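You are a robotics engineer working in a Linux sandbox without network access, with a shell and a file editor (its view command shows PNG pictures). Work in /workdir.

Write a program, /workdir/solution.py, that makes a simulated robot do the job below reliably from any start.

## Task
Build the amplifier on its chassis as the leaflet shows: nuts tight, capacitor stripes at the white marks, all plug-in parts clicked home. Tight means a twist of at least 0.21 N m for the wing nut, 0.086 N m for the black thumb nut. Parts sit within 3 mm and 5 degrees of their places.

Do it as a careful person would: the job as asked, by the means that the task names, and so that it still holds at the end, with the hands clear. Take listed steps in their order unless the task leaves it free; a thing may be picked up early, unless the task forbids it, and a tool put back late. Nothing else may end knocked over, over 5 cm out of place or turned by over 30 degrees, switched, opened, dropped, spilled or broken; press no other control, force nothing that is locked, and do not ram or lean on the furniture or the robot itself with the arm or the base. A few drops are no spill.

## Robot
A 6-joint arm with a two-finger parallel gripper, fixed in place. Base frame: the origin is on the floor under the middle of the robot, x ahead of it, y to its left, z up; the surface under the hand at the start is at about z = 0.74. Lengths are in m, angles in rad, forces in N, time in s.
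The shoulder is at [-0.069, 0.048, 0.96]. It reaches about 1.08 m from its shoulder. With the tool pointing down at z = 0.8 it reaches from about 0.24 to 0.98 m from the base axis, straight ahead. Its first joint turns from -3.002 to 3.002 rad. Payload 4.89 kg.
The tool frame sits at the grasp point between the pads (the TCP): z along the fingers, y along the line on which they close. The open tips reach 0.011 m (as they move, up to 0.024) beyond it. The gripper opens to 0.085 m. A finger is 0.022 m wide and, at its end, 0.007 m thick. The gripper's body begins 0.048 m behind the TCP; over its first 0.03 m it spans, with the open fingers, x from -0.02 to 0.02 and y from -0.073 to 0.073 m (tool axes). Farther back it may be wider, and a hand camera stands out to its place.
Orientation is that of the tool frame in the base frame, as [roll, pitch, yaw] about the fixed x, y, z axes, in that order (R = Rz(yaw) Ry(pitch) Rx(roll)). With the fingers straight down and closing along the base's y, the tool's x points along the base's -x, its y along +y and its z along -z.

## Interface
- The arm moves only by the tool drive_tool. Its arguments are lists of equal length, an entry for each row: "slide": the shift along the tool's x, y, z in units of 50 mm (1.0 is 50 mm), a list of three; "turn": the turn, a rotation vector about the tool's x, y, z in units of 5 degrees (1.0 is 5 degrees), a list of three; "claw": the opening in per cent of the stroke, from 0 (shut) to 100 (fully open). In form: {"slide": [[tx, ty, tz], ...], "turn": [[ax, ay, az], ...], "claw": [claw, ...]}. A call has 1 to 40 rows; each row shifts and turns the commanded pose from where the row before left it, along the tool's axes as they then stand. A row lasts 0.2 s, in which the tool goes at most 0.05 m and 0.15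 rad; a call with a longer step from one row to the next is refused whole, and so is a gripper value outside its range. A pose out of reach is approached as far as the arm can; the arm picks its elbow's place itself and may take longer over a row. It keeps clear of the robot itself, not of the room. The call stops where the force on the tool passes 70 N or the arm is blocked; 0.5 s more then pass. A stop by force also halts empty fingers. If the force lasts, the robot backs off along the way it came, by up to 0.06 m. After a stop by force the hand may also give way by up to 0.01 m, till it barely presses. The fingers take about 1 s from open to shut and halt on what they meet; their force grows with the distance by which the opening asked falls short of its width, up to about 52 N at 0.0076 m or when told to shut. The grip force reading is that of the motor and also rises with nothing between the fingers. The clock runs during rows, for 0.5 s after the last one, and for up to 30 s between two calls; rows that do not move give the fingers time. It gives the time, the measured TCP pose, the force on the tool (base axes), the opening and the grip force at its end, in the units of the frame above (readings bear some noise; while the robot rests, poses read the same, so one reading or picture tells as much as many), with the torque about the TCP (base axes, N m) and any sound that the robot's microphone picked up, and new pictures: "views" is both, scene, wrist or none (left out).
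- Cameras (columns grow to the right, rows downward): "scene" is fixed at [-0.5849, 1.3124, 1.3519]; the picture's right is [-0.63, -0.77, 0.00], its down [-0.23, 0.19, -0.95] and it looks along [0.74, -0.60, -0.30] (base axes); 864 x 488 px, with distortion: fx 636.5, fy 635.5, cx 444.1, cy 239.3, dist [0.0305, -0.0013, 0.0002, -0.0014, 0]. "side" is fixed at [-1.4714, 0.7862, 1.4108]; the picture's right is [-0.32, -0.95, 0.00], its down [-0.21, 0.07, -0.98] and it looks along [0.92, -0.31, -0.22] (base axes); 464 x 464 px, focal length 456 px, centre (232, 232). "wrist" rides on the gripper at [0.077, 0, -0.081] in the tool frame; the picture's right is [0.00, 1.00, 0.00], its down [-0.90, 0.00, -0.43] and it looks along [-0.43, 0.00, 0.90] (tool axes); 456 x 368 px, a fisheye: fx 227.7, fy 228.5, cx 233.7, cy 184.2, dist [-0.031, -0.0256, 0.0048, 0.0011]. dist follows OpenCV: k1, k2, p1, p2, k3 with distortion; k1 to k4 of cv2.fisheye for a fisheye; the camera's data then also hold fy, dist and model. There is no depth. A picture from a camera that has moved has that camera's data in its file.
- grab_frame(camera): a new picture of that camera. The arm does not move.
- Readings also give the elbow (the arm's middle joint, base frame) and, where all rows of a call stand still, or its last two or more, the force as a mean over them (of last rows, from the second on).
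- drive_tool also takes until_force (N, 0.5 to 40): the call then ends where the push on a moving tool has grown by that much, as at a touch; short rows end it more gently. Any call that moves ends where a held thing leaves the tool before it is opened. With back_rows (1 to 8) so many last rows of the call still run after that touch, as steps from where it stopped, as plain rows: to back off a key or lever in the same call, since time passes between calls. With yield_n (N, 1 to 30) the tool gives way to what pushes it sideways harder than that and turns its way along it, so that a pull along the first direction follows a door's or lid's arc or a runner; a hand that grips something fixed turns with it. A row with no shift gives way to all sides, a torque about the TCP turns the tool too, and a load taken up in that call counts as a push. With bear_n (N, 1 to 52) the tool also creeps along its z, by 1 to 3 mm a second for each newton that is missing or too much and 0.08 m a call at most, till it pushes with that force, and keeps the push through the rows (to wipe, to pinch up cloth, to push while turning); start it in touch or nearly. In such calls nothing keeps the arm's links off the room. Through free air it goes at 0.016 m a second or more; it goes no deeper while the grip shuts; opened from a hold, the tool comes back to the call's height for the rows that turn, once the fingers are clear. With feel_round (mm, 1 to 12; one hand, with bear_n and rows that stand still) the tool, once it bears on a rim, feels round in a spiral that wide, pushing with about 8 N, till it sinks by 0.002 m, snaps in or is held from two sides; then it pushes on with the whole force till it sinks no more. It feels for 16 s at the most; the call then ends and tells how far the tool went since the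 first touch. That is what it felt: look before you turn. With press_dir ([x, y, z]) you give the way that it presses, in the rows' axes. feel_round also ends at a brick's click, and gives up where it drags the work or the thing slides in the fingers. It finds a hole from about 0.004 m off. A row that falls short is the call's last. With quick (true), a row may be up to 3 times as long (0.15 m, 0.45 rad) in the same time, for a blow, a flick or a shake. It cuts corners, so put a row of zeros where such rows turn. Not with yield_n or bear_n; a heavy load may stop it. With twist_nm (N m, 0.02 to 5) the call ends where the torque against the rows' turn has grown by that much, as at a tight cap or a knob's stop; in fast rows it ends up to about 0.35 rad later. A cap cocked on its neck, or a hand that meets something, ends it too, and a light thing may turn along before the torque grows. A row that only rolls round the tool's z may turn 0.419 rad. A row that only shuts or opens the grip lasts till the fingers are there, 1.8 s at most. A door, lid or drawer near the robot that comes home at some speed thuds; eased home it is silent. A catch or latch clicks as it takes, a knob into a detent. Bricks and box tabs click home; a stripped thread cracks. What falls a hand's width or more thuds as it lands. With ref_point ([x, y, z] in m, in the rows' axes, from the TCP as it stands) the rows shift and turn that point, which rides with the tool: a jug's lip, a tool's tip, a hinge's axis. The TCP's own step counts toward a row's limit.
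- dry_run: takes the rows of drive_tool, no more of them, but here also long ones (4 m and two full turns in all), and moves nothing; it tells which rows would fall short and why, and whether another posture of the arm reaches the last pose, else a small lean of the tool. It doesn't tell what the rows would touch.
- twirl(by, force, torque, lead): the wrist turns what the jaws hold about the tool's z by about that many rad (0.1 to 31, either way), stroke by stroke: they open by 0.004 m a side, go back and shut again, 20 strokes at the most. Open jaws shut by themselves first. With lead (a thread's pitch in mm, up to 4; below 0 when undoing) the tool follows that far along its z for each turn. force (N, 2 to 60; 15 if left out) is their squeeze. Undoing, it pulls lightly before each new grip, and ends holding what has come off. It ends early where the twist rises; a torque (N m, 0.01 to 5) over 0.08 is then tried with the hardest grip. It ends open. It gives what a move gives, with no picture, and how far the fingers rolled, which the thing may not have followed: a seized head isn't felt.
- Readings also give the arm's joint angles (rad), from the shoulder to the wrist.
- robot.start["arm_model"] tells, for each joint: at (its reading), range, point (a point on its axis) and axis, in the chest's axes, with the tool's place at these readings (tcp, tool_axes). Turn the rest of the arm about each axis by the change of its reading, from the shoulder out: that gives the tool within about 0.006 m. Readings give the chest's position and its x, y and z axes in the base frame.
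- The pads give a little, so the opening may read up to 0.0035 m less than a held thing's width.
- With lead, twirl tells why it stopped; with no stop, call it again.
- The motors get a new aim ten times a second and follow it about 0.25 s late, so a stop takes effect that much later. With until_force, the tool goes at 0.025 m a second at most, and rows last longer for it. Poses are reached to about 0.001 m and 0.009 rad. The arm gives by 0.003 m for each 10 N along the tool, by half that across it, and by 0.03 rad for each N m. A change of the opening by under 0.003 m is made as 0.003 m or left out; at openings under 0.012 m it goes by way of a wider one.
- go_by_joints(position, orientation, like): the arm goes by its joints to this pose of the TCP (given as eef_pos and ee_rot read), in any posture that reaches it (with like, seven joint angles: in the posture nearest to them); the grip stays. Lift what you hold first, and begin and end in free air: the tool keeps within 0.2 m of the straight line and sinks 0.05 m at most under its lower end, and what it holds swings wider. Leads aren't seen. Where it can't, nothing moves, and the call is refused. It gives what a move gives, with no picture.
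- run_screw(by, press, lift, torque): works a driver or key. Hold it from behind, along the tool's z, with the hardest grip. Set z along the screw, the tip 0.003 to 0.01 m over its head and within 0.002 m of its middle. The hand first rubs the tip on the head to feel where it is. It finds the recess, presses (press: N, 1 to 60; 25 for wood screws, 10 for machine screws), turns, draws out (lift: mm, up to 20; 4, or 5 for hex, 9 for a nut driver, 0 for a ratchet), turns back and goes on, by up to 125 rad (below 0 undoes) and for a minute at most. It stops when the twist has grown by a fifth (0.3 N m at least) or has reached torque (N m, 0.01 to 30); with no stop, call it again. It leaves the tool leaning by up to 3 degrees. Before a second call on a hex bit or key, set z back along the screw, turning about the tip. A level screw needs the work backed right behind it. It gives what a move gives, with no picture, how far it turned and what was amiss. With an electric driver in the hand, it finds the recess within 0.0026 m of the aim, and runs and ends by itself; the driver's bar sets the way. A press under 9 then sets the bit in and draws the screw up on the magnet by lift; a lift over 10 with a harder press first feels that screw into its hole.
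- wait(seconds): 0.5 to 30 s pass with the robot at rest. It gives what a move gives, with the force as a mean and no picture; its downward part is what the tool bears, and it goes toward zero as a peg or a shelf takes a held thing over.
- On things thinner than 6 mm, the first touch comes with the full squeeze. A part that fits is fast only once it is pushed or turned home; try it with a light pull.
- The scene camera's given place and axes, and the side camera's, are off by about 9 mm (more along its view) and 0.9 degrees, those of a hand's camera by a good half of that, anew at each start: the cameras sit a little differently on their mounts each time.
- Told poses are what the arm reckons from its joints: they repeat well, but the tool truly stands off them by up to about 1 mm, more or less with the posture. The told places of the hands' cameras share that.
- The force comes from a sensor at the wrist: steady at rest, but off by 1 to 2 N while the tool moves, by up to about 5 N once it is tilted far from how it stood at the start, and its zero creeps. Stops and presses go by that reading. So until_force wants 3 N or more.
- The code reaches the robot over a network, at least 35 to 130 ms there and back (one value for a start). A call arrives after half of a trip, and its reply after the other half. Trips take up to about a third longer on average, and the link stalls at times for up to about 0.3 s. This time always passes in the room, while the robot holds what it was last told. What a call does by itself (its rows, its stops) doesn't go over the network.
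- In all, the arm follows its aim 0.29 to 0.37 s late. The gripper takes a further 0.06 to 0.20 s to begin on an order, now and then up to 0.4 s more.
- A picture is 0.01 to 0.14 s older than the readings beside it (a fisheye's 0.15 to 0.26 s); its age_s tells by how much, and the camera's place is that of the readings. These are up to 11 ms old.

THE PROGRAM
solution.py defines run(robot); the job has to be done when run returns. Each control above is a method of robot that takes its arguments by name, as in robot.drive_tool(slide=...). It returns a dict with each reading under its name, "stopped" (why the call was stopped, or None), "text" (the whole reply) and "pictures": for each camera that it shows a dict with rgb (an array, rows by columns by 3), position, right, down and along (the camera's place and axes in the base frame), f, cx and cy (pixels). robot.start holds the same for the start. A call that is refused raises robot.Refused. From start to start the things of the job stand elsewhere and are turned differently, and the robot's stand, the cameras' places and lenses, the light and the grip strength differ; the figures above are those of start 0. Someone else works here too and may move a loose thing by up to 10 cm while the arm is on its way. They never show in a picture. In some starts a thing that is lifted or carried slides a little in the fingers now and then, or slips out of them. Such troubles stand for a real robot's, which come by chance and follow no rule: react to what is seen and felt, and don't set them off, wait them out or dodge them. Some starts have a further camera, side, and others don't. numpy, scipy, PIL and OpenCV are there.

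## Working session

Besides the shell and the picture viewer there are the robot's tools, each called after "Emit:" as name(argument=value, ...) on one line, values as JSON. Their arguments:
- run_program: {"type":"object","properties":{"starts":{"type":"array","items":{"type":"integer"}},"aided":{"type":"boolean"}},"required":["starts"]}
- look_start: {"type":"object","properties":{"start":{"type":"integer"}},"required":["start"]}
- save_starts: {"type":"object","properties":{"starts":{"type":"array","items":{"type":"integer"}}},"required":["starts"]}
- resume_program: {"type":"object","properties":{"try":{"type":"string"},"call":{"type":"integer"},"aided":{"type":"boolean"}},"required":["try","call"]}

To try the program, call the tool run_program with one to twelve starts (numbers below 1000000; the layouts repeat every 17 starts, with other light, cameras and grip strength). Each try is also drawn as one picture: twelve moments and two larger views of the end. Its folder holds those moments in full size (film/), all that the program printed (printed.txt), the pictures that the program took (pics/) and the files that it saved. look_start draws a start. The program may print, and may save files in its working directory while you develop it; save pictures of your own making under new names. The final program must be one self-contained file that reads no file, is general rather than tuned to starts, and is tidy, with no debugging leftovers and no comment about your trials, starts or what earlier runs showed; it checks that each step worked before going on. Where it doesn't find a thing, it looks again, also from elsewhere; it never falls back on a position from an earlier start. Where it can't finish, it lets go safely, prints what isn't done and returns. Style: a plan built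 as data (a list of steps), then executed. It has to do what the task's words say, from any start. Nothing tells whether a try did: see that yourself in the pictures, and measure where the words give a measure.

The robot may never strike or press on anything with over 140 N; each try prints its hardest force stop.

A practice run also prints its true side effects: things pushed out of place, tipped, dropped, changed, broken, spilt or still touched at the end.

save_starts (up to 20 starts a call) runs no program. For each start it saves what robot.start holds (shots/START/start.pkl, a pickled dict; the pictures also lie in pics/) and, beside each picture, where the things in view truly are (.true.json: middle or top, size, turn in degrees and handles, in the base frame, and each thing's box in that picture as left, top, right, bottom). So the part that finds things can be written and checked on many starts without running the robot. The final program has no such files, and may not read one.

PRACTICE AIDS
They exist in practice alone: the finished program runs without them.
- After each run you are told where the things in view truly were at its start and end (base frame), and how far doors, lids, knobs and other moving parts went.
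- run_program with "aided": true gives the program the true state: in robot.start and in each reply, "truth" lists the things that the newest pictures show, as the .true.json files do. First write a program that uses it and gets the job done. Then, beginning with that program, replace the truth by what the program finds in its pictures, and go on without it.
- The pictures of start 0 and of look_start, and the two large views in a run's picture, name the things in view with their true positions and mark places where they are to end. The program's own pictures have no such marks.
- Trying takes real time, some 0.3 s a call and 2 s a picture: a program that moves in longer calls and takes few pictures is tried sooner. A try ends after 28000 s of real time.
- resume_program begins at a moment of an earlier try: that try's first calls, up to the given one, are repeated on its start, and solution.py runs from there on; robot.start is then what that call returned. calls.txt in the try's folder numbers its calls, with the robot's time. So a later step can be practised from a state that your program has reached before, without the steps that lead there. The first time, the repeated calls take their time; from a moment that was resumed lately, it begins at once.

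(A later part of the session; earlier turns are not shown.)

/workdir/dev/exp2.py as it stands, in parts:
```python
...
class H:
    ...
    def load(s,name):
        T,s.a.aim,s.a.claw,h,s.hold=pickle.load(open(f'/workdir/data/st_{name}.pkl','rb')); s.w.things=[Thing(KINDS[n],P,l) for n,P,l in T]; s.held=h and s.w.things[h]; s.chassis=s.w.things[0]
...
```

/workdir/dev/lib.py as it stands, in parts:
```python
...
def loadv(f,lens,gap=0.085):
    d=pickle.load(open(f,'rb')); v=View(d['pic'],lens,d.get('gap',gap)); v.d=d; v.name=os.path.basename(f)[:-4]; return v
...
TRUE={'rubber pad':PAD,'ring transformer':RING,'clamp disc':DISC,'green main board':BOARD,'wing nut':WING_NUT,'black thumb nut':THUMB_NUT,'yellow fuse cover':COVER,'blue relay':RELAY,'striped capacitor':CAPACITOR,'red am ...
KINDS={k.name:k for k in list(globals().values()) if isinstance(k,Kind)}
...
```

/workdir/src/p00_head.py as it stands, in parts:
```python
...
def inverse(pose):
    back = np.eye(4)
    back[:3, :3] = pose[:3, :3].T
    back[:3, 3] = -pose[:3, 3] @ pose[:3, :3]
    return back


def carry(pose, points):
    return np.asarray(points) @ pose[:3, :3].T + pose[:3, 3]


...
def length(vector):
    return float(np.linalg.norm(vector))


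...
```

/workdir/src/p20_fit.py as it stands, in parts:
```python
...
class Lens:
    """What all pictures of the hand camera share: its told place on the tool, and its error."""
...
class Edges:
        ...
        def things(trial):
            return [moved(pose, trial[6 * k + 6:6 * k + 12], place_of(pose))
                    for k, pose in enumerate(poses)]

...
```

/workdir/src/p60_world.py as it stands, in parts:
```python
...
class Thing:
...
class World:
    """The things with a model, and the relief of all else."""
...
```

Emit:
run_program(starts=[19,20,21,22,23,24,25,26], aided=true)

```text
start 19: the program ran to its end; ended at 287 s after 129 calls; force stops 0; side effects: none; picture: runs/034_start19/film.png
truly, at the start (base frame, m): rubber pad middle [0.339, 0.521, 0.762], turned -24.0 degrees; ring transformer middle [0.306, 0.374, 0.755], turned -64.0 degrees; clamp disc middle [0.374, 0.599, 0.762], turned -24.0 degrees; green main board middle [0.936, 0.368, 0.753], turned 166.0 degrees; wing nut middle [0.462, 0.641, 0.746], turned 99.0 degrees; black thumb nut middle [0.249, 0.459, 0.748], turned -46.0 degrees; black thumb nut middle [0.243, 0.522, 0.748], turned 9.0 degrees; yellow fuse cover middle [0.88, 0.181, 0.749], turned 69.0 degrees; blue relay middle [0.288, 0.671, 0.746], turned -2.0 degrees; striped capacitor middle [0.569, -0.028, 0.752], turned 135.0 degrees; striped capacitor middle [0.805, 0.243, 0.76], turned -116.0 degrees; red amplifier card middle [0.407, 0.275, 0.747], turned 64.0 degrees; red amplifier card middle [0.788, 0.089, 0.747], turned 126.0 degrees; blue control board middle [0.725, 0.23, 0.755], turned -69.0 degrees; grey ribbed knob middle [0.854, 0.113, 0.748], turned -167.0 degrees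; orange ribbed knob middle [0.762, 0.145, 0.748], turned -105.0 degrees
truly, at the end (base frame, m): rubber pad middle [0.339, 0.521, 0.762], turned -24.0 degrees; ring transformer middle [0.35, 0.35, 0.755], turned -58.0 degrees; clamp disc middle [0.374, 0.599, 0.762], turned -24.0 degrees; green main board middle [0.936, 0.368, 0.753], turned 166.0 degrees; wing nut middle [0.462, 0.641, 0.746], turned 99.0 degrees; black thumb nut middle [0.249, 0.459, 0.748], turned -46.0 degrees; black thumb nut middle [0.243, 0.522, 0.748], turned 9.0 degrees; white ceramic fuse middle [0.84, -0.006, 0.753], turned -27.0 degrees; white ceramic fuse middle [0.855, 0.023, 0.753], turned -27.0 degrees; yellow fuse cover middle [0.88, 0.181, 0.749], turned 69.0 degrees; blue relay middle [0.288, 0.671, 0.746], turned -2.0 degrees; striped capacitor middle [0.569, -0.028, 0.752], turned 135.0 degrees; striped capacitor middle [0.805, 0.243, 0.76], turned -116.0 degrees; red amplifier card middle [0.407, 0.275, 0.747], turned 64.0 degrees; red amplifier card middle [0.788, 0.089, 0.747], turned 126.0 degrees; blue control board middle [0.725, 0.23, 0.755], turned -69.0 degrees
stock 17 pictures 89 s; clock 72.6 mount [-0.0011  0.0005  0.0023 -0.002   0.008  -0.0018]
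done 236 s [('ring transformer', 0), ('ring transformer', 34)]

start 20: the program ran to its end; ended at 298 s after 128 calls; force stops 0; side effects: none; picture: runs/034_start20/film.png
truly, at the start (base frame, m): rubber pad middle [0.489, 0.307, 0.762], turned -111.0 degrees; ring transformer middle [0.647, 0.182, 0.755], turned -93.0 degrees; clamp disc middle [0.57, 0.276, 0.762], turned -111.0 degrees; green main board middle [0.736, -0.478, 0.753], turned 89.0 degrees; wing nut middle [0.484, 0.179, 0.746], turned 107.0 degrees; black thumb nut middle [0.315, 0.367, 0.748], turned -108.0 degrees; black thumb nut middle [0.392, 0.389, 0.748], turned 93.0 degrees; white ceramic fuse middle [0.346, -0.523, 0.753], turned -51.0 degrees; white ceramic fuse middle [0.371, -0.503, 0.753], turned -51.0 degrees; yellow fuse cover middle [0.616, -0.277, 0.749], turned 13.0 degrees; blue relay middle [0.356, 0.182, 0.746], turned 15.0 degrees; striped capacitor middle [0.424, -0.391, 0.752], turned 122.0 degrees; striped capacitor middle [0.717, -0.24, 0.752], turned 43.0 degrees; red amplifier card middle [0.4, -0.124, 0.747], turned -25.0 degrees; red amplifier card middle [0.384, -0.205, 0.747], turned -110.0 degrees; blue control board middle [0.565, -0.468, 0.755], turned -77.0 degrees
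truly, at the end (base frame, m): rubber pad middle [0.489, 0.307, 0.762], turned -111.0 degrees; ring transformer middle [0.647, 0.182, 0.755], turned -93.0 degrees; clamp disc middle [0.57, 0.276, 0.762], turned -111.0 degrees; green main board middle [0.736, -0.478, 0.753], turned 89.0 degrees; wing nut middle [0.484, 0.179, 0.746], turned 107.0 degrees; black thumb nut middle [0.315, 0.367, 0.748], turned -108.0 degrees; black thumb nut middle [0.392, 0.389, 0.748], turned 93.0 degrees; white ceramic fuse middle [0.346, -0.523, 0.753], turned -51.0 degrees; white ceramic fuse middle [0.371, -0.503, 0.753], turned -51.0 degrees; yellow fuse cover middle [0.616, -0.277, 0.749], turned 13.0 degrees; blue relay middle [0.356, 0.182, 0.746], turned 15.0 degrees; striped capacitor middle [0.424, -0.391, 0.752], turned 122.0 degrees; striped capacitor middle [0.717, -0.24, 0.752], turned 43.0 degrees; red amplifier card middle [0.4, -0.124, 0.747], turned -25.0 degrees; red amplifier card middle [0.384, -0.205, 0.747], turned -110.0 degrees; blue control board middle [0.565, -0.468, 0.755], turned -77.0 degrees
stock 17 pictures 89 s; clock 79.2 mount [-0.0008 -0.0087 -0.0056 -0.      0.0037  0.0055]
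done 238 s []

start 21: the program ran to its end; ended at 259 s after 127 calls; force stops 0; side effects: none; picture: runs/034_start21/film.png
truly, at the start (base frame, m): rubber pad middle [0.274, 0.678, 0.762], turned -25.0 degrees; ring transformer middle [0.203, 0.608, 0.755], turned 113.0 degrees; clamp disc middle [0.31, 0.756, 0.762], turned -25.0 degrees; green main board middle [0.956, 0.499, 0.753], turned 10.0 degrees; wing nut middle [0.284, 0.834, 0.746], turned 4.0 degrees; black thumb nut middle [0.096, 0.652, 0.748], turned -140.0 degrees; black thumb nut middle [0.144, 0.723, 0.748], turned 135.0 degrees; yellow fuse cover middle [0.888, 0.202, 0.749], turned -19.0 degrees; blue relay middle [0.32, 0.623, 0.746], turned -147.0 degrees; striped capacitor middle [0.816, 0.33, 0.76], turned 8.0 degrees; striped capacitor middle [0.767, 0.293, 0.76], turned -80.0 degrees; red amplifier card middle [0.384, 0.494, 0.747], turned 174.0 degrees; red amplifier card middle [0.701, 0.317, 0.75], turned 42.0 degrees; blue control board middle [0.741, 0.391, 0.755], turned -35.0 degrees; grey ribbed knob middle [0.431, 0.219, 0.748], turned 91.0 degrees; grey ribbed knob middle [0.551, 0.252, 0.748], turned -53.0 degrees
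truly, at the end (base frame, m): rubber pad middle [0.274, 0.678, 0.762], turned -25.0 degrees; ring transformer middle [0.203, 0.608, 0.755], turned 113.0 degrees; clamp disc middle [0.31, 0.756, 0.762], turned -25.0 degrees; green main board middle [0.956, 0.499, 0.753], turned 10.0 degrees; wing nut middle [0.284, 0.834, 0.746], turned 4.0 degrees; black thumb nut middle [0.096, 0.652, 0.748], turned -140.0 degrees; black thumb nut middle [0.144, 0.723, 0.748], turned 135.0 degrees; white ceramic fuse middle [0.774, 0.201, 0.753], turned -21.0 degrees; white ceramic fuse middle [0.786, 0.231, 0.753], turned -21.0 degrees; yellow fuse cover middle [0.888, 0.202, 0.749], turned -19.0 degrees; blue relay middle [0.32, 0.623, 0.746], turned -147.0 degrees; striped capacitor middle [0.816, 0.33, 0.76], turned 8.0 degrees; striped capacitor middle [0.783, 0.347, 0.76], turned -75.0 degrees; red amplifier card middle [0.384, 0.494, 0.747], turned 174.0 degrees; red amplifier card middle [0.701, 0.317, 0.75], turned 42.0 degrees; blue control board middle [0.741, 0.391, 0.755], turned -35.0 degrees
stock 17 pictures 89 s; clock 69.7 mount [ 0.007   0.0067 -0.0089  0.0117 -0.0068 -0.0056]
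done 223 s [('striped capacitor', 0), ('striped capacitor', 0), ('striped capacitor', 51)]

start 22: the program ran to its end; ended at 277 s after 123 calls; force stops 0; side effects: none; picture: runs/034_start22/film.png
truly, at the start (base frame, m): rubber pad middle [0.268, 0.56, 0.762], turned -41.0 degrees; ring transformer middle [0.177, 0.472, 0.755], turned -150.0 degrees; clamp disc middle [0.325, 0.625, 0.762], turned -41.0 degrees; green main board middle [0.901, 0.312, 0.753], turned 123.0 degrees; wing nut middle [0.545, 0.545, 0.746], turned 64.0 degrees; black thumb nut middle [0.09, 0.598, 0.748], turned -25.0 degrees; black thumb nut middle [0.211, 0.421, 0.748], turned -135.0 degrees; yellow fuse cover middle [0.721, -0.078, 0.749], turned 110.0 degrees; blue relay middle [0.42, 0.632, 0.746], turned 101.0 degrees; striped capacitor middle [0.709, 0.118, 0.752], turned 43.0 degrees; striped capacitor middle [0.838, 0.134, 0.752], turned -49.0 degrees; red amplifier card middle [0.84, -0.038, 0.747], turned -73.0 degrees; red amplifier card middle [0.728, 0.034, 0.747], turned 87.0 degrees; blue control board middle [0.445, 0.186, 0.755], turned -40.0 degrees; grey ribbed knob middle [0.561, 0.115, 0.748], turned 44.0 degrees; grey ribbed knob middle [0.468, 0.096, 0.748], turned -168.0 degrees
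truly, at the end (base frame, m): rubber pad middle [0.268, 0.56, 0.762], turned -41.0 degrees; ring transformer middle [0.177, 0.472, 0.755], turned -150.0 degrees; clamp disc middle [0.325, 0.625, 0.762], turned -41.0 degrees; green main board middle [0.901, 0.312, 0.753], turned 123.0 degrees; wing nut middle [0.545, 0.545, 0.746], turned 64.0 degrees; black thumb nut middle [0.09, 0.598, 0.748], turned -25.0 degrees; black thumb nut middle [0.211, 0.421, 0.748], turned -135.0 degrees; white ceramic fuse middle [0.879, 0.05, 0.753], turned -21.0 degrees; white ceramic fuse middle [0.89, 0.08, 0.753], turned -21.0 degrees; yellow fuse cover middle [0.721, -0.078, 0.749], turned 110.0 degrees; blue relay middle [0.42, 0.632, 0.746], turned 101.0 degrees; striped capacitor middle [0.709, 0.118, 0.752], turned 43.0 degrees; striped capacitor middle [0.838, 0.134, 0.752], turned -49.0 degrees; red amplifier card middle [0.84, -0.038, 0.747], turned -73.0 degrees; red amplifier card middle [0.728, 0.034, 0.747], turned 87.0 degrees; blue control board middle [0.445, 0.186, 0.755], turned -40.0 degrees
stock 17 pictures 85 s; clock 70.4 mount [-0.0037 -0.0029  0.0002 -0.0013 -0.0014  0.0035]
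done 225 s []

start 23: the program ran to its end; ended at 282 s after 123 calls; force stops 0; side effects: none; picture: runs/034_start23/film.png
truly, at the start (base frame, m): rubber pad middle [0.283, 0.55, 0.762], turned -43.0 degrees; ring transformer middle [0.347, 0.223, 0.755], turned -62.0 degrees; clamp disc middle [0.342, 0.613, 0.762], turned -43.0 degrees; green main board middle [0.953, 0.202, 0.753], turned 36.0 degrees; wing nut middle [0.438, 0.542, 0.746], turned 54.0 degrees; black thumb nut middle [0.275, 0.432, 0.748], turned 148.0 degrees; black thumb nut middle [0.26, 0.63, 0.748], turned -56.0 degrees; yellow fuse cover middle [1.049, 0.034, 0.749], turned 12.0 degrees; blue relay middle [0.294, 0.365, 0.746], turned 59.0 degrees; striped capacitor middle [0.733, -0.091, 0.752], turned -112.0 degrees; striped capacitor middle [0.74, 0.06, 0.752], turned 67.0 degrees; red amplifier card middle [0.651, 0.027, 0.747], turned 54.0 degrees; red amplifier card middle [0.83, 0.062, 0.747], turned 73.0 degrees; blue control board middle [0.722, 0.202, 0.755], turned 128.0 degrees; grey ribbed knob middle [0.522, 0.102, 0.748], turned 146.0 degrees; grey ribbed knob middle [0.865, 0.482, 0.748], turned -132.0 degrees
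truly, at the end (base frame, m): rubber pad middle [0.283, 0.55, 0.762], turned -43.0 degrees; ring transformer middle [0.347, 0.223, 0.755], turned -62.0 degrees; clamp disc middle [0.342, 0.613, 0.762], turned -43.0 degrees; green main board middle [0.953, 0.202, 0.753], turned 36.0 degrees; wing nut middle [0.438, 0.542, 0.746], turned 54.0 degrees; black thumb nut middle [0.275, 0.432, 0.748], turned 148.0 degrees; black thumb nut middle [0.26, 0.63, 0.748], turned -56.0 degrees; yellow fuse cover middle [1.049, 0.034, 0.749], turned 12.0 degrees; blue relay middle [0.294, 0.365, 0.746], turned 59.0 degrees; striped capacitor middle [0.733, -0.091, 0.752], turned -112.0 degrees; striped capacitor middle [0.74, 0.06, 0.752], turned 67.0 degrees; red amplifier card middle [0.651, 0.027, 0.747], turned 54.0 degrees; red amplifier card middle [0.83, 0.062, 0.747], turned 73.0 degrees; blue control board middle [0.722, 0.202, 0.755], turned 128.0 degrees; grey ribbed knob middle [0.522, 0.102, 0.748], turned 146.0 degrees; grey ribbed knob middle [0.865, 0.482, 0.748], turned -132.0 degrees
stock 17 pictures 86 s; clock 73.2 mount [ 0.0009 -0.0009 -0.0126 -0.0115  0.0026 -0.0066]
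grey knob the grey knob cannot be looked at
wing nut the wing nut cannot be looked at
done 225 s []

start 24: the program ran to its end; ended at 283 s after 124 calls; force stops 0; side effects: none; picture: runs/034_start24/film.png
truly, at the start (base frame, m): rubber pad middle [0.198, 0.728, 0.762], turned -49.0 degrees; ring transformer middle [0.23, 0.638, 0.755], turned 131.0 degrees; clamp disc middle [0.263, 0.784, 0.762], turned -49.0 degrees; green main board middle [0.832, 0.457, 0.753], turned -106.0 degrees; wing nut middle [0.372, 0.769, 0.746], turned -34.0 degrees; black thumb nut middle [0.126, 0.504, 0.748], turned -163.0 degrees; black thumb nut middle [0.101, 0.739, 0.748], turned 63.0 degrees; white ceramic fuse middle [0.679, 0.062, 0.753], turned -35.0 degrees; white ceramic fuse middle [0.698, 0.089, 0.753], turned -35.0 degrees; yellow fuse cover middle [0.894, 0.154, 0.749], turned 165.0 degrees; blue relay middle [0.319, 0.728, 0.746], turned -157.0 degrees; striped capacitor middle [0.746, 0.212, 0.752], turned 111.0 degrees; striped capacitor middle [0.69, 0.296, 0.752], turned 28.0 degrees; red amplifier card middle [0.444, 0.344, 0.747], turned -153.0 degrees; red amplifier card middle [0.378, 0.393, 0.747], turned -62.0 degrees; blue control board middle [0.497, 0.167, 0.755], turned -170.0 degrees
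truly, at the end (base frame, m): rubber pad middle [0.198, 0.728, 0.762], turned -49.0 degrees; ring transformer middle [0.23, 0.638, 0.755], turned 131.0 degrees; clamp disc middle [0.263, 0.784, 0.762], turned -49.0 degrees; green main board middle [0.832, 0.457, 0.753], turned -106.0 degrees; wing nut middle [0.372, 0.769, 0.746], turned -34.0 degrees; black thumb nut middle [0.126, 0.504, 0.748], turned -163.0 degrees; black thumb nut middle [0.101, 0.739, 0.748], turned 63.0 degrees; white ceramic fuse middle [0.679, 0.062, 0.753], turned -35.0 degrees; white ceramic fuse middle [0.698, 0.089, 0.753], turned -35.0 degrees; yellow fuse cover middle [0.894, 0.154, 0.749], turned 165.0 degrees; blue relay middle [0.319, 0.728, 0.746], turned -157.0 degrees; striped capacitor middle [0.746, 0.212, 0.752], turned 111.0 degrees; striped capacitor middle [0.69, 0.296, 0.752], turned 28.0 degrees; red amplifier card middle [0.444, 0.344, 0.747], turned -153.0 degrees; red amplifier card middle [0.378, 0.393, 0.747], turned -62.0 degrees; blue control board middle [0.497, 0.167, 0.755], turned -170.0 degrees
stock 17 pictures 84 s; clock 69.9 mount [ 0.0011 -0.0071 -0.0035 -0.0035 -0.0024  0.0033]
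done 228 s []

start 25: the program ran to its end; ended at 274 s after 123 calls; force stops 0; side effects: none; picture: runs/034_start25/film.png
truly, at the start (base frame, m): rubber pad middle [0.313, 0.695, 0.762], turned -38.0 degrees; ring transformer middle [0.1, 0.587, 0.755], turned -149.0 degrees; clamp disc middle [0.366, 0.763, 0.762], turned -38.0 degrees; green main board middle [0.908, 0.396, 0.753], turned 29.0 degrees; wing nut middle [0.448, 0.712, 0.746], turned -170.0 degrees; black thumb nut middle [0.29, 0.569, 0.748], turned -86.0 degrees; black thumb nut middle [0.179, 0.646, 0.748], turned 42.0 degrees; white ceramic fuse middle [0.605, 0.132, 0.753], turned -76.0 degrees; white ceramic fuse middle [0.636, 0.139, 0.753], turned -76.0 degrees; yellow fuse cover middle [0.796, 0.129, 0.749], turned -62.0 degrees; blue relay middle [0.137, 0.706, 0.746], turned -141.0 degrees; striped capacitor middle [0.705, 0.199, 0.752], turned -68.0 degrees; striped capacitor middle [0.781, 0.286, 0.752], turned -112.0 degrees; red amplifier card middle [0.467, 0.348, 0.747], turned 28.0 degrees; red amplifier card middle [0.681, 0.24, 0.753], turned -30.0 degrees; blue control board middle [0.719, 0.443, 0.755], turned -46.0 degrees
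truly, at the end (base frame, m): rubber pad middle [0.313, 0.695, 0.762], turned -38.0 degrees; ring transformer middle [0.1, 0.587, 0.755], turned -149.0 degrees; clamp disc middle [0.366, 0.763, 0.762], turned -38.0 degrees; green main board middle [0.908, 0.396, 0.753], turned 29.0 degrees; wing nut middle [0.448, 0.712, 0.746], turned -170.0 degrees; black thumb nut middle [0.29, 0.569, 0.748], turned -86.0 degrees; black thumb nut middle [0.179, 0.646, 0.748], turned 42.0 degrees; white ceramic fuse middle [0.605, 0.132, 0.753], turned -76.0 degrees; white ceramic fuse middle [0.636, 0.139, 0.753], turned -76.0 degrees; yellow fuse cover middle [0.796, 0.129, 0.749], turned -62.0 degrees; blue relay middle [0.137, 0.706, 0.746], turned -141.0 degrees; striped capacitor middle [0.705, 0.199, 0.752], turned -68.0 degrees; striped capacitor middle [0.781, 0.286, 0.752], turned -112.0 degrees; red amplifier card middle [0.467, 0.348, 0.747], turned 28.0 degrees; red amplifier card middle [0.681, 0.24, 0.753], turned -30.0 degrees; blue control board middle [0.719, 0.443, 0.755], turned -46.0 degrees
stock 17 pictures 85 s; clock 71.7 mount [ 0.0037 -0.0051 -0.0083 -0.0107  0.002   0.0041]
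done 222 s []

start 26: the program ran to its end; ended at 273 s after 127 calls; force stops 0; side effects: none; picture: runs/034_start26/film.png
truly, at the start (base frame, m): rubber pad middle [0.267, 0.622, 0.762], turned -41.0 degrees; ring transformer middle [0.368, 0.606, 0.755], turned -39.0 degrees; clamp disc middle [0.323, 0.688, 0.762], turned -41.0 degrees; green main board middle [0.858, 0.402, 0.753], turned 60.0 degrees; wing nut middle [0.424, 0.708, 0.746], turned 61.0 degrees; black thumb nut middle [0.167, 0.438, 0.748], turned -31.0 degrees; black thumb nut middle [0.235, 0.739, 0.748], turned -93.0 degrees; yellow fuse cover middle [0.475, 0.105, 0.749], turned 75.0 degrees; blue relay middle [0.127, 0.511, 0.746], turned -4.0 degrees; striped capacitor middle [0.768, 0.085, 0.752], turned 55.0 degrees; striped capacitor middle [0.754, 0.267, 0.752], turned -124.0 degrees; red amplifier card middle [0.963, 0.263, 0.747], turned -57.0 degrees; red amplifier card middle [0.528, 0.206, 0.747], turned 63.0 degrees; blue control board middle [0.437, 0.26, 0.755], turned -161.0 degrees; grey ribbed knob middle [0.725, 0.127, 0.748], turned -52.0 degrees; grey ribbed knob middle [0.819, -0.004, 0.748], turned 176.0 degrees
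truly, at the end (base frame, m): rubber pad middle [0.267, 0.622, 0.762], turned -41.0 degrees; ring transformer middle [0.368, 0.606, 0.755], turned -39.0 degrees; clamp disc middle [0.323, 0.688, 0.762], turned -41.0 degrees; green main board middle [0.858, 0.402, 0.753], turned 60.0 degrees; wing nut middle [0.424, 0.708, 0.746], turned 61.0 degrees; black thumb nut middle [0.167, 0.438, 0.748], turned -31.0 degrees; black thumb nut middle [0.235, 0.739, 0.748], turned -93.0 degrees; white ceramic fuse middle [0.912, 0.159, 0.753], turned -78.0 degrees; white ceramic fuse middle [0.943, 0.165, 0.753], turned -78.0 degrees; yellow fuse cover middle [0.475, 0.105, 0.749], turned 75.0 degrees; blue relay middle [0.127, 0.511, 0.746], turned -4.0 degrees; striped capacitor middle [0.768, 0.085, 0.752], turned 55.0 degrees; striped capacitor middle [0.754, 0.267, 0.752], turned -124.0 degrees; red amplifier card middle [0.963, 0.263, 0.747], turned -57.0 degrees; red amplifier card middle [0.528, 0.206, 0.747], turned 63.0 degrees; blue control board middle [0.437, 0.26, 0.755], turned -161.0 degrees
stock 17 pictures 81 s; clock 71.2 mount [ 0.0006  0.0018 -0.0005  0.0056 -0.003   0.0022]
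done 220 s []
```

Emit:
run_program(starts=[27,28,29,30,31,32,33], aided=true)

```text
start 27: the program ran to its end; ended at 310 s after 131 calls; force stops 0; side effects: none; picture: runs/035_start27/film.png
truly, at the start (base frame, m): rubber pad middle [0.111, 0.675, 0.762], turned -41.0 degrees; ring transformer middle [0.252, 0.64, 0.755], turned -37.0 degrees; clamp disc middle [0.168, 0.739, 0.762], turned -41.0 degrees; green main board middle [0.836, 0.477, 0.753], turned -37.0 degrees; wing nut middle [0.449, 0.685, 0.746], turned -109.0 degrees; black thumb nut middle [0.229, 0.507, 0.748], turned -153.0 degrees; black thumb nut middle [-0.009, 0.621, 0.748], turned 144.0 degrees; yellow fuse cover middle [0.804, 0.228, 0.749], turned -153.0 degrees; blue relay middle [0.131, 0.87, 0.746], turned -165.0 degrees; striped capacitor middle [0.713, 0.182, 0.752], turned 77.0 degrees; striped capacitor middle [0.651, 0.435, 0.752], turned 32.0 degrees; red amplifier card middle [0.503, 0.201, 0.747], turned -33.0 degrees; red amplifier card middle [0.463, 0.253, 0.747], turned 83.0 degrees; blue control board middle [0.616, 0.362, 0.755], turned 92.0 degrees; grey ribbed knob middle [0.688, 0.132, 0.748], turned -33.0 degrees; grey ribbed knob middle [0.85, 0.187, 0.748], turned -128.0 degrees
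truly, at the end (base frame, m): rubber pad middle [0.111, 0.675, 0.762], turned -41.0 degrees; ring transformer middle [0.252, 0.64, 0.755], turned -37.0 degrees; clamp disc middle [0.168, 0.739, 0.762], turned -41.0 degrees; green main board middle [0.836, 0.477, 0.753], turned -37.0 degrees; wing nut middle [0.449, 0.685, 0.746], turned -109.0 degrees; black thumb nut middle [0.229, 0.507, 0.748], turned -153.0 degrees; black thumb nut middle [-0.009, 0.621, 0.748], turned 144.0 degrees; white ceramic fuse middle [0.739, 0.264, 0.753], turned -38.0 degrees; white ceramic fuse middle [0.759, 0.289, 0.753], turned -38.0 degrees; yellow fuse cover middle [0.804, 0.228, 0.749], turned -153.0 degrees; blue relay middle [0.131, 0.87, 0.746], turned -165.0 degrees; striped capacitor middle [0.713, 0.182, 0.752], turned 77.0 degrees; striped capacitor middle [0.651, 0.435, 0.752], turned 32.0 degrees; red amplifier card middle [0.503, 0.201, 0.747], turned -33.0 degrees; red amplifier card middle [0.463, 0.253, 0.747], turned 83.0 degrees; blue control board middle [0.616, 0.362, 0.755], turned 92.0 degrees
stock 17 pictures 91 s; clock 75.7 mount [-0.0068  0.0002  0.0032  0.0079  0.0106 -0.0075]
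done 233 s []

start 28: the program ran to its end; ended at 275 s after 123 calls; force stops 0; side effects: none; picture: runs/035_start28/film.png
truly, at the start (base frame, m): rubber pad middle [0.23, 0.688, 0.762], turned -33.0 degrees; ring transformer middle [0.35, 0.393, 0.755], turned -19.0 degrees; clamp disc middle [0.277, 0.76, 0.762], turned -33.0 degrees; green main board middle [0.885, 0.45, 0.753], turned 165.0 degrees; wing nut middle [0.299, 0.626, 0.748], turned -40.0 degrees; black thumb nut middle [0.106, 0.68, 0.748], turned 133.0 degrees; black thumb nut middle [0.199, 0.796, 0.748], turned -76.0 degrees; yellow fuse cover middle [0.768, 0.024, 0.749], turned -132.0 degrees; blue relay middle [0.228, 0.584, 0.746], turned 36.0 degrees; striped capacitor middle [0.673, 0.021, 0.752], turned -141.0 degrees; striped capacitor middle [0.752, 0.264, 0.752], turned 137.0 degrees; red amplifier card middle [0.865, 0.136, 0.747], turned -42.0 degrees; red amplifier card middle [0.806, 0.259, 0.747], turned 0.0 degrees; blue control board middle [0.437, 0.18, 0.755], turned 98.0 degrees; grey ribbed knob middle [0.629, 0.046, 0.748], turned 157.0 degrees; orange ribbed knob middle [0.722, 0.403, 0.748], turned -135.0 degrees
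truly, at the end (base frame, m): rubber pad middle [0.23, 0.688, 0.762], turned -33.0 degrees; ring transformer middle [0.35, 0.393, 0.755], turned -19.0 degrees; clamp disc middle [0.277, 0.76, 0.762], turned -33.0 degrees; green main board middle [0.885, 0.45, 0.753], turned 165.0 degrees; wing nut middle [0.299, 0.626, 0.748], turned -40.0 degrees; black thumb nut middle [0.106, 0.68, 0.748], turned 133.0 degrees; black thumb nut middle [0.199, 0.796, 0.748], turned -76.0 degrees; white ceramic fuse middle [0.724, 0.159, 0.753], turned -39.0 degrees; white ceramic fuse middle [0.744, 0.184, 0.753], turned -39.0 degrees; yellow fuse cover middle [0.768, 0.024, 0.749], turned -132.0 degrees; blue relay middle [0.228, 0.584, 0.746], turned 36.0 degrees; striped capacitor middle [0.673, 0.021, 0.752], turned -141.0 degrees; striped capacitor middle [0.752, 0.264, 0.752], turned 137.0 degrees; red amplifier card middle [0.865, 0.136, 0.747], turned -42.0 degrees; red amplifier card middle [0.806, 0.259, 0.747], turned 0.0 degrees; blue control board middle [0.437, 0.18, 0.755], turned 98.0 degrees
stock 17 pictures 81 s; clock 71.5 mount [-0.0026 -0.0003 -0.0025  0.0006  0.0012 -0.0098]
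done 209 s []

start 29: the program ran to its end; ended at 282 s after 123 calls; force stops 0; side effects: none; picture: runs/035_start29/film.png
truly, at the start (base frame, m): rubber pad middle [0.112, 0.638, 0.762], turned -59.0 degrees; ring transformer middle [0.263, 0.284, 0.755], turned 4.0 degrees; clamp disc middle [0.185, 0.683, 0.762], turned -59.0 degrees; green main board middle [0.795, 0.31, 0.753], turned -138.0 degrees; wing nut middle [0.406, 0.635, 0.746], turned 20.0 degrees; black thumb nut middle [0.211, 0.613, 0.748], turned 51.0 degrees; black thumb nut middle [0.268, 0.642, 0.748], turned -63.0 degrees; yellow fuse cover middle [0.733, 0.069, 0.749], turned -32.0 degrees; blue relay middle [0.262, 0.744, 0.746], turned -146.0 degrees; striped capacitor middle [0.518, 0.077, 0.752], turned -62.0 degrees; striped capacitor middle [0.596, 0.1, 0.752], turned 71.0 degrees; red amplifier card middle [0.249, 0.4, 0.747], turned 43.0 degrees; red amplifier card middle [0.681, 0.222, 0.747], turned 6.0 degrees; blue control board middle [0.657, 0.347, 0.755], turned -137.0 degrees; grey ribbed knob middle [0.758, 0.127, 0.748], turned 78.0 degrees; grey ribbed knob middle [0.719, 0.146, 0.748], turned 66.0 degrees
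truly, at the end (base frame, m): rubber pad middle [0.112, 0.638, 0.762], turned -59.0 degrees; ring transformer middle [0.263, 0.284, 0.755], turned 4.0 degrees; clamp disc middle [0.185, 0.683, 0.762], turned -59.0 degrees; green main board middle [0.795, 0.31, 0.753], turned -138.0 degrees; wing nut middle [0.406, 0.635, 0.746], turned 20.0 degrees; black thumb nut middle [0.211, 0.613, 0.748], turned 51.0 degrees; black thumb nut middle [0.268, 0.642, 0.748], turned -63.0 degrees; white ceramic fuse middle [0.643, -0.01, 0.753], turned -68.0 degrees; white ceramic fuse middle [0.673, 0.001, 0.753], turned -68.0 degrees; yellow fuse cover middle [0.733, 0.069, 0.749], turned -32.0 degrees; blue relay middle [0.262, 0.744, 0.746], turned -146.0 degrees; striped capacitor middle [0.518, 0.077, 0.752], turned -62.0 degrees; striped capacitor middle [0.596, 0.1, 0.752], turned 71.0 degrees; red amplifier card middle [0.249, 0.4, 0.747], turned 43.0 degrees; red amplifier card middle [0.681, 0.222, 0.747], turned 6.0 degrees; blue control board middle [0.657, 0.347, 0.755], turned -137.0 degrees
stock 17 pictures 82 s; clock 72.8 mount [-0.0011  0.0021 -0.0092 -0.0069  0.0024 -0.0027]
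done 213 s []

start 30: the program ran to its end; ended at 287 s after 127 calls; force stops 0; side effects: none; picture: runs/035_start30/film.png
truly, at the start (base frame, m): rubber pad middle [0.204, 0.677, 0.762], turned -48.0 degrees; ring transformer middle [0.37, 0.784, 0.755], turned -68.0 degrees; clamp disc middle [0.268, 0.735, 0.762], turned -48.0 degrees; green main board middle [0.925, 0.377, 0.753], turned -133.0 degrees; wing nut middle [0.31, 0.68, 0.746], turned 130.0 degrees; black thumb nut middle [0.136, 0.485, 0.748], turned -146.0 degrees; black thumb nut middle [0.122, 0.63, 0.75], turned -35.0 degrees; yellow fuse cover middle [0.727, 0.334, 0.749], turned -148.0 degrees; blue relay middle [0.184, 0.595, 0.746], turned 36.0 degrees; striped capacitor middle [0.614, 0.167, 0.752], turned -55.0 degrees; striped capacitor middle [0.552, 0.234, 0.752], turned 17.0 degrees; red amplifier card middle [0.817, 0.125, 0.747], turned -159.0 degrees; red amplifier card middle [0.73, 0.06, 0.747], turned -50.0 degrees; blue control board middle [0.43, 0.186, 0.755], turned -47.0 degrees; grey ribbed knob middle [0.673, 0.271, 0.748], turned -99.0 degrees; grey ribbed knob middle [0.701, 0.413, 0.748], turned 28.0 degrees
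truly, at the end (base frame, m): rubber pad middle [0.204, 0.677, 0.762], turned -48.0 degrees; ring transformer middle [0.37, 0.784, 0.755], turned -68.0 degrees; clamp disc middle [0.268, 0.735, 0.762], turned -48.0 degrees; green main board middle [0.925, 0.377, 0.753], turned -133.0 degrees; wing nut middle [0.31, 0.68, 0.746], turned 130.0 degrees; black thumb nut middle [0.136, 0.485, 0.748], turned -146.0 degrees; black thumb nut middle [0.122, 0.63, 0.75], turned -35.0 degrees; white ceramic fuse middle [0.721, 0.211, 0.753], turned -47.0 degrees; white ceramic fuse middle [0.745, 0.232, 0.753], turned -47.0 degrees; yellow fuse cover middle [0.727, 0.334, 0.749], turned -148.0 degrees; blue relay middle [0.184, 0.595, 0.746], turned 36.0 degrees; striped capacitor middle [0.614, 0.167, 0.752], turned -55.0 degrees; striped capacitor middle [0.552, 0.234, 0.752], turned 17.0 degrees; red amplifier card middle [0.817, 0.125, 0.747], turned -159.0 degrees; red amplifier card middle [0.73, 0.06, 0.747], turned -50.0 degrees; blue control board middle [0.43, 0.186, 0.755], turned -47.0 degrees
stock 17 pictures 74 s; clock 72.7 mount [-0.0049 -0.0027 -0.0037 -0.0072  0.0118 -0.0043]
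done 210 s []

start 31: the program ran to its end; ended at 316 s after 131 calls; force stops 0; side effects: none; picture: runs/035_start31/film.png
truly, at the start (base frame, m): rubber pad middle [0.12, 0.582, 0.762], turned -44.0 degrees; ring transformer middle [0.29, 0.796, 0.755], turned -180.0 degrees; clamp disc middle [0.18, 0.645, 0.762], turned -44.0 degrees; green main board middle [0.818, 0.35, 0.753], turned -158.0 degrees; wing nut middle [0.163, 0.494, 0.746], turned 69.0 degrees; black thumb nut middle [0.068, 0.616, 0.748], turned -27.0 degrees; black thumb nut middle [0.197, 0.768, 0.75], turned -11.0 degrees; yellow fuse cover middle [0.717, 0.189, 0.749], turned 146.0 degrees; blue relay middle [0.237, 0.682, 0.746], turned -168.0 degrees; striped capacitor middle [0.61, 0.002, 0.752], turned 173.0 degrees; striped capacitor middle [0.56, 0.066, 0.752], turned 68.0 degrees; red amplifier card middle [0.289, 0.326, 0.747], turned -86.0 degrees; red amplifier card middle [0.543, 0.485, 0.747], turned -39.0 degrees; blue control board middle [0.329, 0.211, 0.755], turned 129.0 degrees; grey ribbed knob middle [0.555, -0.104, 0.748], turned 76.0 degrees; grey ribbed knob middle [0.446, 0.196, 0.748], turned 103.0 degrees
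truly, at the end (base frame, m): rubber pad middle [0.12, 0.582, 0.762], turned -44.0 degrees; ring transformer middle [0.29, 0.796, 0.755], turned -180.0 degrees; clamp disc middle [0.18, 0.645, 0.762], turned -44.0 degrees; green main board middle [0.818, 0.35, 0.753], turned -158.0 degrees; wing nut middle [0.163, 0.494, 0.746], turned 69.0 degrees; black thumb nut middle [0.068, 0.616, 0.748], turned -27.0 degrees; black thumb nut middle [0.197, 0.768, 0.75], turned -11.0 degrees; yellow fuse cover middle [0.717, 0.189, 0.749], turned 146.0 degrees; blue relay middle [0.237, 0.682, 0.746], turned -168.0 degrees; striped capacitor middle [0.61, 0.002, 0.752], turned 173.0 degrees; striped capacitor middle [0.56, 0.066, 0.752], turned 68.0 degrees; red amplifier card middle [0.289, 0.326, 0.747], turned -86.0 degrees; red amplifier card middle [0.543, 0.485, 0.747], turned -39.0 degrees; blue control board middle [0.329, 0.211, 0.755], turned 129.0 degrees; grey ribbed knob middle [0.555, -0.104, 0.748], turned 76.0 degrees; grey ribbed knob middle [0.446, 0.196, 0.748], turned 103.0 degrees
stock 17 pictures 92 s; clock 78.4 mount [ 0.0061  0.0037  0.002   0.0048 -0.     -0.0027]
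done 236 s []

start 32: the program ran to its end; ended at 269 s after 123 calls; force stops 0; side effects: none; picture: runs/035_start32/film.png
truly, at the start (base frame, m): rubber pad middle [0.185, 0.609, 0.762], turned -41.0 degrees; ring transformer middle [0.261, 0.787, 0.755], turned 78.0 degrees; clamp disc middle [0.242, 0.673, 0.762], turned -41.0 degrees; green main board middle [0.862, 0.278, 0.753], turned 36.0 degrees; wing nut middle [0.413, 0.607, 0.746], turned 8.0 degrees; black thumb nut middle [0.13, 0.555, 0.748], turned -15.0 degrees; black thumb nut middle [0.157, 0.713, 0.748], turned -172.0 degrees; yellow fuse cover middle [0.686, 0.186, 0.749], turned -51.0 degrees; blue relay middle [0.059, 0.477, 0.746], turned 30.0 degrees; striped capacitor middle [0.38, 0.13, 0.752], turned 136.0 degrees; striped capacitor middle [0.588, 0.054, 0.752], turned 65.0 degrees; red amplifier card middle [0.597, 0.44, 0.747], turned -85.0 degrees; red amplifier card middle [0.723, 0.386, 0.747], turned -145.0 degrees; blue control board middle [0.535, 0.482, 0.755], turned 144.0 degrees; grey ribbed knob middle [0.5, 0.12, 0.748], turned 61.0 degrees; grey ribbed knob middle [0.612, 0.317, 0.748], turned -100.0 degrees
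truly, at the end (base frame, m): rubber pad middle [0.185, 0.609, 0.762], turned -41.0 degrees; ring transformer middle [0.261, 0.787, 0.755], turned 78.0 degrees; clamp disc middle [0.242, 0.673, 0.762], turned -41.0 degrees; green main board middle [0.862, 0.278, 0.753], turned 36.0 degrees; wing nut middle [0.413, 0.607, 0.746], turned 8.0 degrees; black thumb nut middle [0.13, 0.555, 0.748], turned -15.0 degrees; black thumb nut middle [0.157, 0.713, 0.748], turned -172.0 degrees; white ceramic fuse middle [0.792, 0.089, 0.753], turned -19.0 degrees; white ceramic fuse middle [0.802, 0.119, 0.753], turned -19.0 degrees; yellow fuse cover middle [0.686, 0.186, 0.749], turned -51.0 degrees; blue relay middle [0.059, 0.477, 0.746], turned 30.0 degrees; striped capacitor middle [0.38, 0.13, 0.752], turned 136.0 degrees; striped capacitor middle [0.588, 0.054, 0.752], turned 65.0 degrees; red amplifier card middle [0.6, 0.41, 0.747], turned -85.0 degrees; red amplifier card middle [0.723, 0.386, 0.747], turned -145.0 degrees; blue control board middle [0.535, 0.482, 0.755], turned 144.0 degrees
stock 17 pictures 86 s; clock 72.2 mount [ 0.0032 -0.0034 -0.0017 -0.0027  0.0124 -0.0082]
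grey knob the grey knob cannot be looked at
done 214 s [('red amplifier card', 0), ('red amplifier card', 0), ('red amplifier card', 37)]

start 33: the program ran to its end; ended at 296 s after 127 calls; force stops 0; side effects: none; picture: runs/035_start33/film.png
truly, at the start (base frame, m): rubber pad middle [0.464, 0.327, 0.762], turned -92.0 degrees; ring transformer middle [0.383, -0.145, 0.755], turned -94.0 degrees; clamp disc middle [0.55, 0.324, 0.762], turned -92.0 degrees; green main board middle [0.812, -0.285, 0.753], turned 175.0 degrees; wing nut middle [0.674, 0.129, 0.746], turned 108.0 degrees; black thumb nut middle [0.296, 0.348, 0.748], turned 165.0 degrees; black thumb nut middle [0.624, 0.277, 0.75], turned -118.0 degrees; white ceramic fuse middle [0.477, -0.469, 0.753], turned -83.0 degrees; white ceramic fuse middle [0.509, -0.465, 0.753], turned -83.0 degrees; yellow fuse cover middle [0.718, -0.477, 0.749], turned -133.0 degrees; blue relay middle [0.682, 0.204, 0.746], turned 138.0 degrees; striped capacitor middle [0.397, -0.306, 0.752], turned -23.0 degrees; striped capacitor middle [0.611, -0.282, 0.752], turned 16.0 degrees; red amplifier card middle [0.408, 0.017, 0.747], turned -111.0 degrees; red amplifier card middle [0.675, -0.158, 0.747], turned -6.0 degrees; blue control board middle [0.509, -0.377, 0.755], turned -26.0 degrees
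truly, at the end (base frame, m): rubber pad middle [0.464, 0.327, 0.762], turned -92.0 degrees; ring transformer middle [0.383, -0.145, 0.755], turned -94.0 degrees; clamp disc middle [0.55, 0.324, 0.762], turned -92.0 degrees; green main board middle [0.812, -0.285, 0.753], turned 175.0 degrees; wing nut middle [0.674, 0.129, 0.746], turned 108.0 degrees; black thumb nut middle [0.296, 0.348, 0.748], turned 165.0 degrees; black thumb nut middle [0.713, 0.249, 0.747], turned -98.0 degrees; white ceramic fuse middle [0.477, -0.469, 0.753], turned -83.0 degrees; white ceramic fuse middle [0.509, -0.465, 0.753], turned -83.0 degrees; yellow fuse cover middle [0.718, -0.477, 0.749], turned -133.0 degrees; blue relay middle [0.682, 0.204, 0.746], turned 138.0 degrees; striped capacitor middle [0.397, -0.306, 0.752], turned -23.0 degrees; striped capacitor middle [0.611, -0.282, 0.752], turned 16.0 degrees; red amplifier card middle [0.408, 0.017, 0.747], turned -111.0 degrees; red amplifier card middle [0.675, -0.158, 0.747], turned -6.0 degrees; blue control board middle [0.509, -0.377, 0.755], turned -26.0 degrees
stock 17 pictures 83 s; clock 81.3 mount [-0.0007  0.0035  0.0055  0.0051 -0.0083  0.0043]
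done 217 s [('black thumb nut', 0), ('black thumb nut', 0), ('black thumb nut', 26)]
```

```bash
cd /workdir; for s in $(seq 17 33); do ln -sfn $(ls -d /workdir/runs/03[345]_start$s) data/c$s; done
cat >> dev/lib.py <<'E'
def closeset(s):
    r=f'/workdir/data/c{s}/'; lens=Lens(); lens.error,T,frame,heights,bench=pickle.load(open(r+'world.pkl','rb'))
    w=World(); w.things=[Thing(KINDS[n],P,n not in('chassis','leaflet'),l) for n,P,l in T]
    V={i:[loadv(f,lens) for f in sorted(_g.glob(r+f'*_t{i:02d}.pkl'))] for i in range(len(T))}
    return w,V,pickle.load(open(r+'truth.pkl','rb')),[loadv(f,lens) for f in sorted(_g.glob(r+'*_sv.pkl'))]
def truth_at(truth,p,r=.012):
    t=min(truth,key=lambda t:length((np.array(t['centre'])-p)[:2])); return t if length((np.array(t['centre'])-p)[:2])<r else None
E
cat > dev/t.py <<'E'
from lib import *
for s in range(17,34):
    w,V,truth,SV=closeset(s); C=inverse(w.things[0].pose); line=f'{s}:'
    for t in w.things[2:]:
        tr=truth_at(truth,t.middle); k=tr and TRUE.get(tr['name'])
        if t.kind is CARD_RACK: line+=f' rack {t.likeness:.2f}'
        elif k is not t.kind: line+=f" [{t.kind.name} {t.likeness:.2f} {'IS '+tr['name'] if tr else carry(C,t.middle)[:2].round(2).tolist()}]"
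        elif t.likeness<.4: line+=f' ({t.kind.name} {t.likeness:.2f})'
    for tr in truth:
        if tr['n']<17 and tr['name'] in TRUE and not any(t.kind is TRUE[tr['name']] and length((t.middle-tr['centre'])[:2])<.012 for t in w.things): line+=f" MISSED {tr['name']} {carry(C,tr['centre'])[:2].round(2).tolist()}"
    print(line)
E
cd dev; python t.py
```

```text
17: (control board 0.34) rack 0.58 [thumb nut 0.55 [-0.56, 0.09]] [grey knob 0.20 [-0.56, 0.24]] [orange knob 0.12 [0.05, 0.1]]
18: (amplifier card 0.39) rack 0.55 [orange knob 0.68 [0.41, -0.05]] [thumb nut 0.56 [-0.56, 0.1]] [orange knob 0.06 [0.05, 0.1]]
19: (control board 0.36) rack 0.55 [thumb nut 0.54 [-0.56, 0.1]] [orange knob 0.23 [-0.56, 0.07]] [wing nut 0.21 [0.28, 0.12]] [grey knob 0.11 [0.33, 0.11]]
20: (control board 0.39) rack 0.58 [thumb nut 0.55 [-0.56, 0.1]] [grey knob 0.21 [-0.58, 0.2]] [orange knob 0.04 [0.05, 0.11]]
21: (control board 0.38) rack 0.56 [orange knob 0.70 [0.51, -0.13]] [thumb nut 0.56 [-0.56, 0.1]] [orange knob 0.17 [-0.56, 0.07]] [grey knob 0.16 [0.33, 0.1]] [wing nut 0.15 [0.36, 0.02]]
22: (control board 0.32) rack 0.57 [orange knob 0.69 [0.35, 0.03]] [thumb nut 0.56 [-0.56, 0.1]] [orange knob 0.06 [0.1, 0.11]]
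23: (control board 0.35) rack 0.59 [orange knob 0.70 [0.25, 0.12]] [thumb nut 0.51 [-0.56, 0.08]] [grey knob 0.15 [-0.33, 0.33]] [wing nut 0.14 [-0.03, 0.41]] [orange knob 0.11 [0.05, 0.1]]
24: (control board 0.40) rack 0.60 [orange knob 0.69 [0.38, 0.04]] [thumb nut 0.55 [-0.55, 0.08]] [orange knob 0.12 [0.05, 0.1]]
25: rack 0.57 [orange knob 0.69 [0.41, -0.06]] [grey knob 0.65 [0.18, -0.26]] [grey knob 0.64 [0.2, -0.19]] [thumb nut 0.54 [-0.56, 0.1]] [orange knob 0.05 [0.1, 0.11]]
26: rack 0.57 [orange knob 0.70 [0.32, -0.09]] [thumb nut 0.55 [-0.56, 0.09]] [grey knob 0.22 [-0.54, 0.2]] [orange knob 0.12 [0.05, 0.1]]
27: (control board 0.35) rack 0.58 [thumb nut 0.57 IS burnt diaphragm] [wing nut 0.18 [-0.4, 0.01]] [grey knob 0.16 [-0.56, 0.23]] [orange knob 0.11 [0.1, 0.1]]
28: (control board 0.39) rack 0.60 [thumb nut 0.56 [-0.56, 0.09]] [grey knob 0.42 IS wing nut] [orange knob 0.12 [0.1, 0.1]] MISSED wing nut [-0.23, -0.03]
29: rack 0.57 [orange knob 0.70 [0.22, -0.14]] [thumb nut 0.55 [-0.56, 0.1]] [orange knob 0.05 [0.1, 0.11]]
30: rack 0.62 [orange knob 0.66 [0.05, 0.12]] [thumb nut 0.52 [-0.56, 0.08]] [orange knob 0.16 [0.05, 0.11]] [grey knob 0.08 [0.46, 0.12]]
31: (control board 0.35) rack 0.53 [orange knob 0.69 [0.54, 0.17]] [thumb nut 0.49 [-0.56, 0.08]] [grey knob 0.23 [-0.56, 0.2]] [orange knob 0.18 [-0.56, 0.07]] [wing nut 0.18 [-0.14, 0.1]]
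32: (control board 0.38) rack 0.62 [orange knob 0.71 [0.39, -0.08]] [thumb nut 0.53 [-0.56, 0.08]] [grey knob 0.20 [-0.23, 0.45]] [orange knob 0.12 [0.11, 0.11]]
33: (control board 0.36) rack 0.57 [thumb nut 0.55 [-0.56, 0.1]] [wing nut 0.13 [0.45, -0.04]] [orange knob 0.04 [0.1, 0.11]]
```

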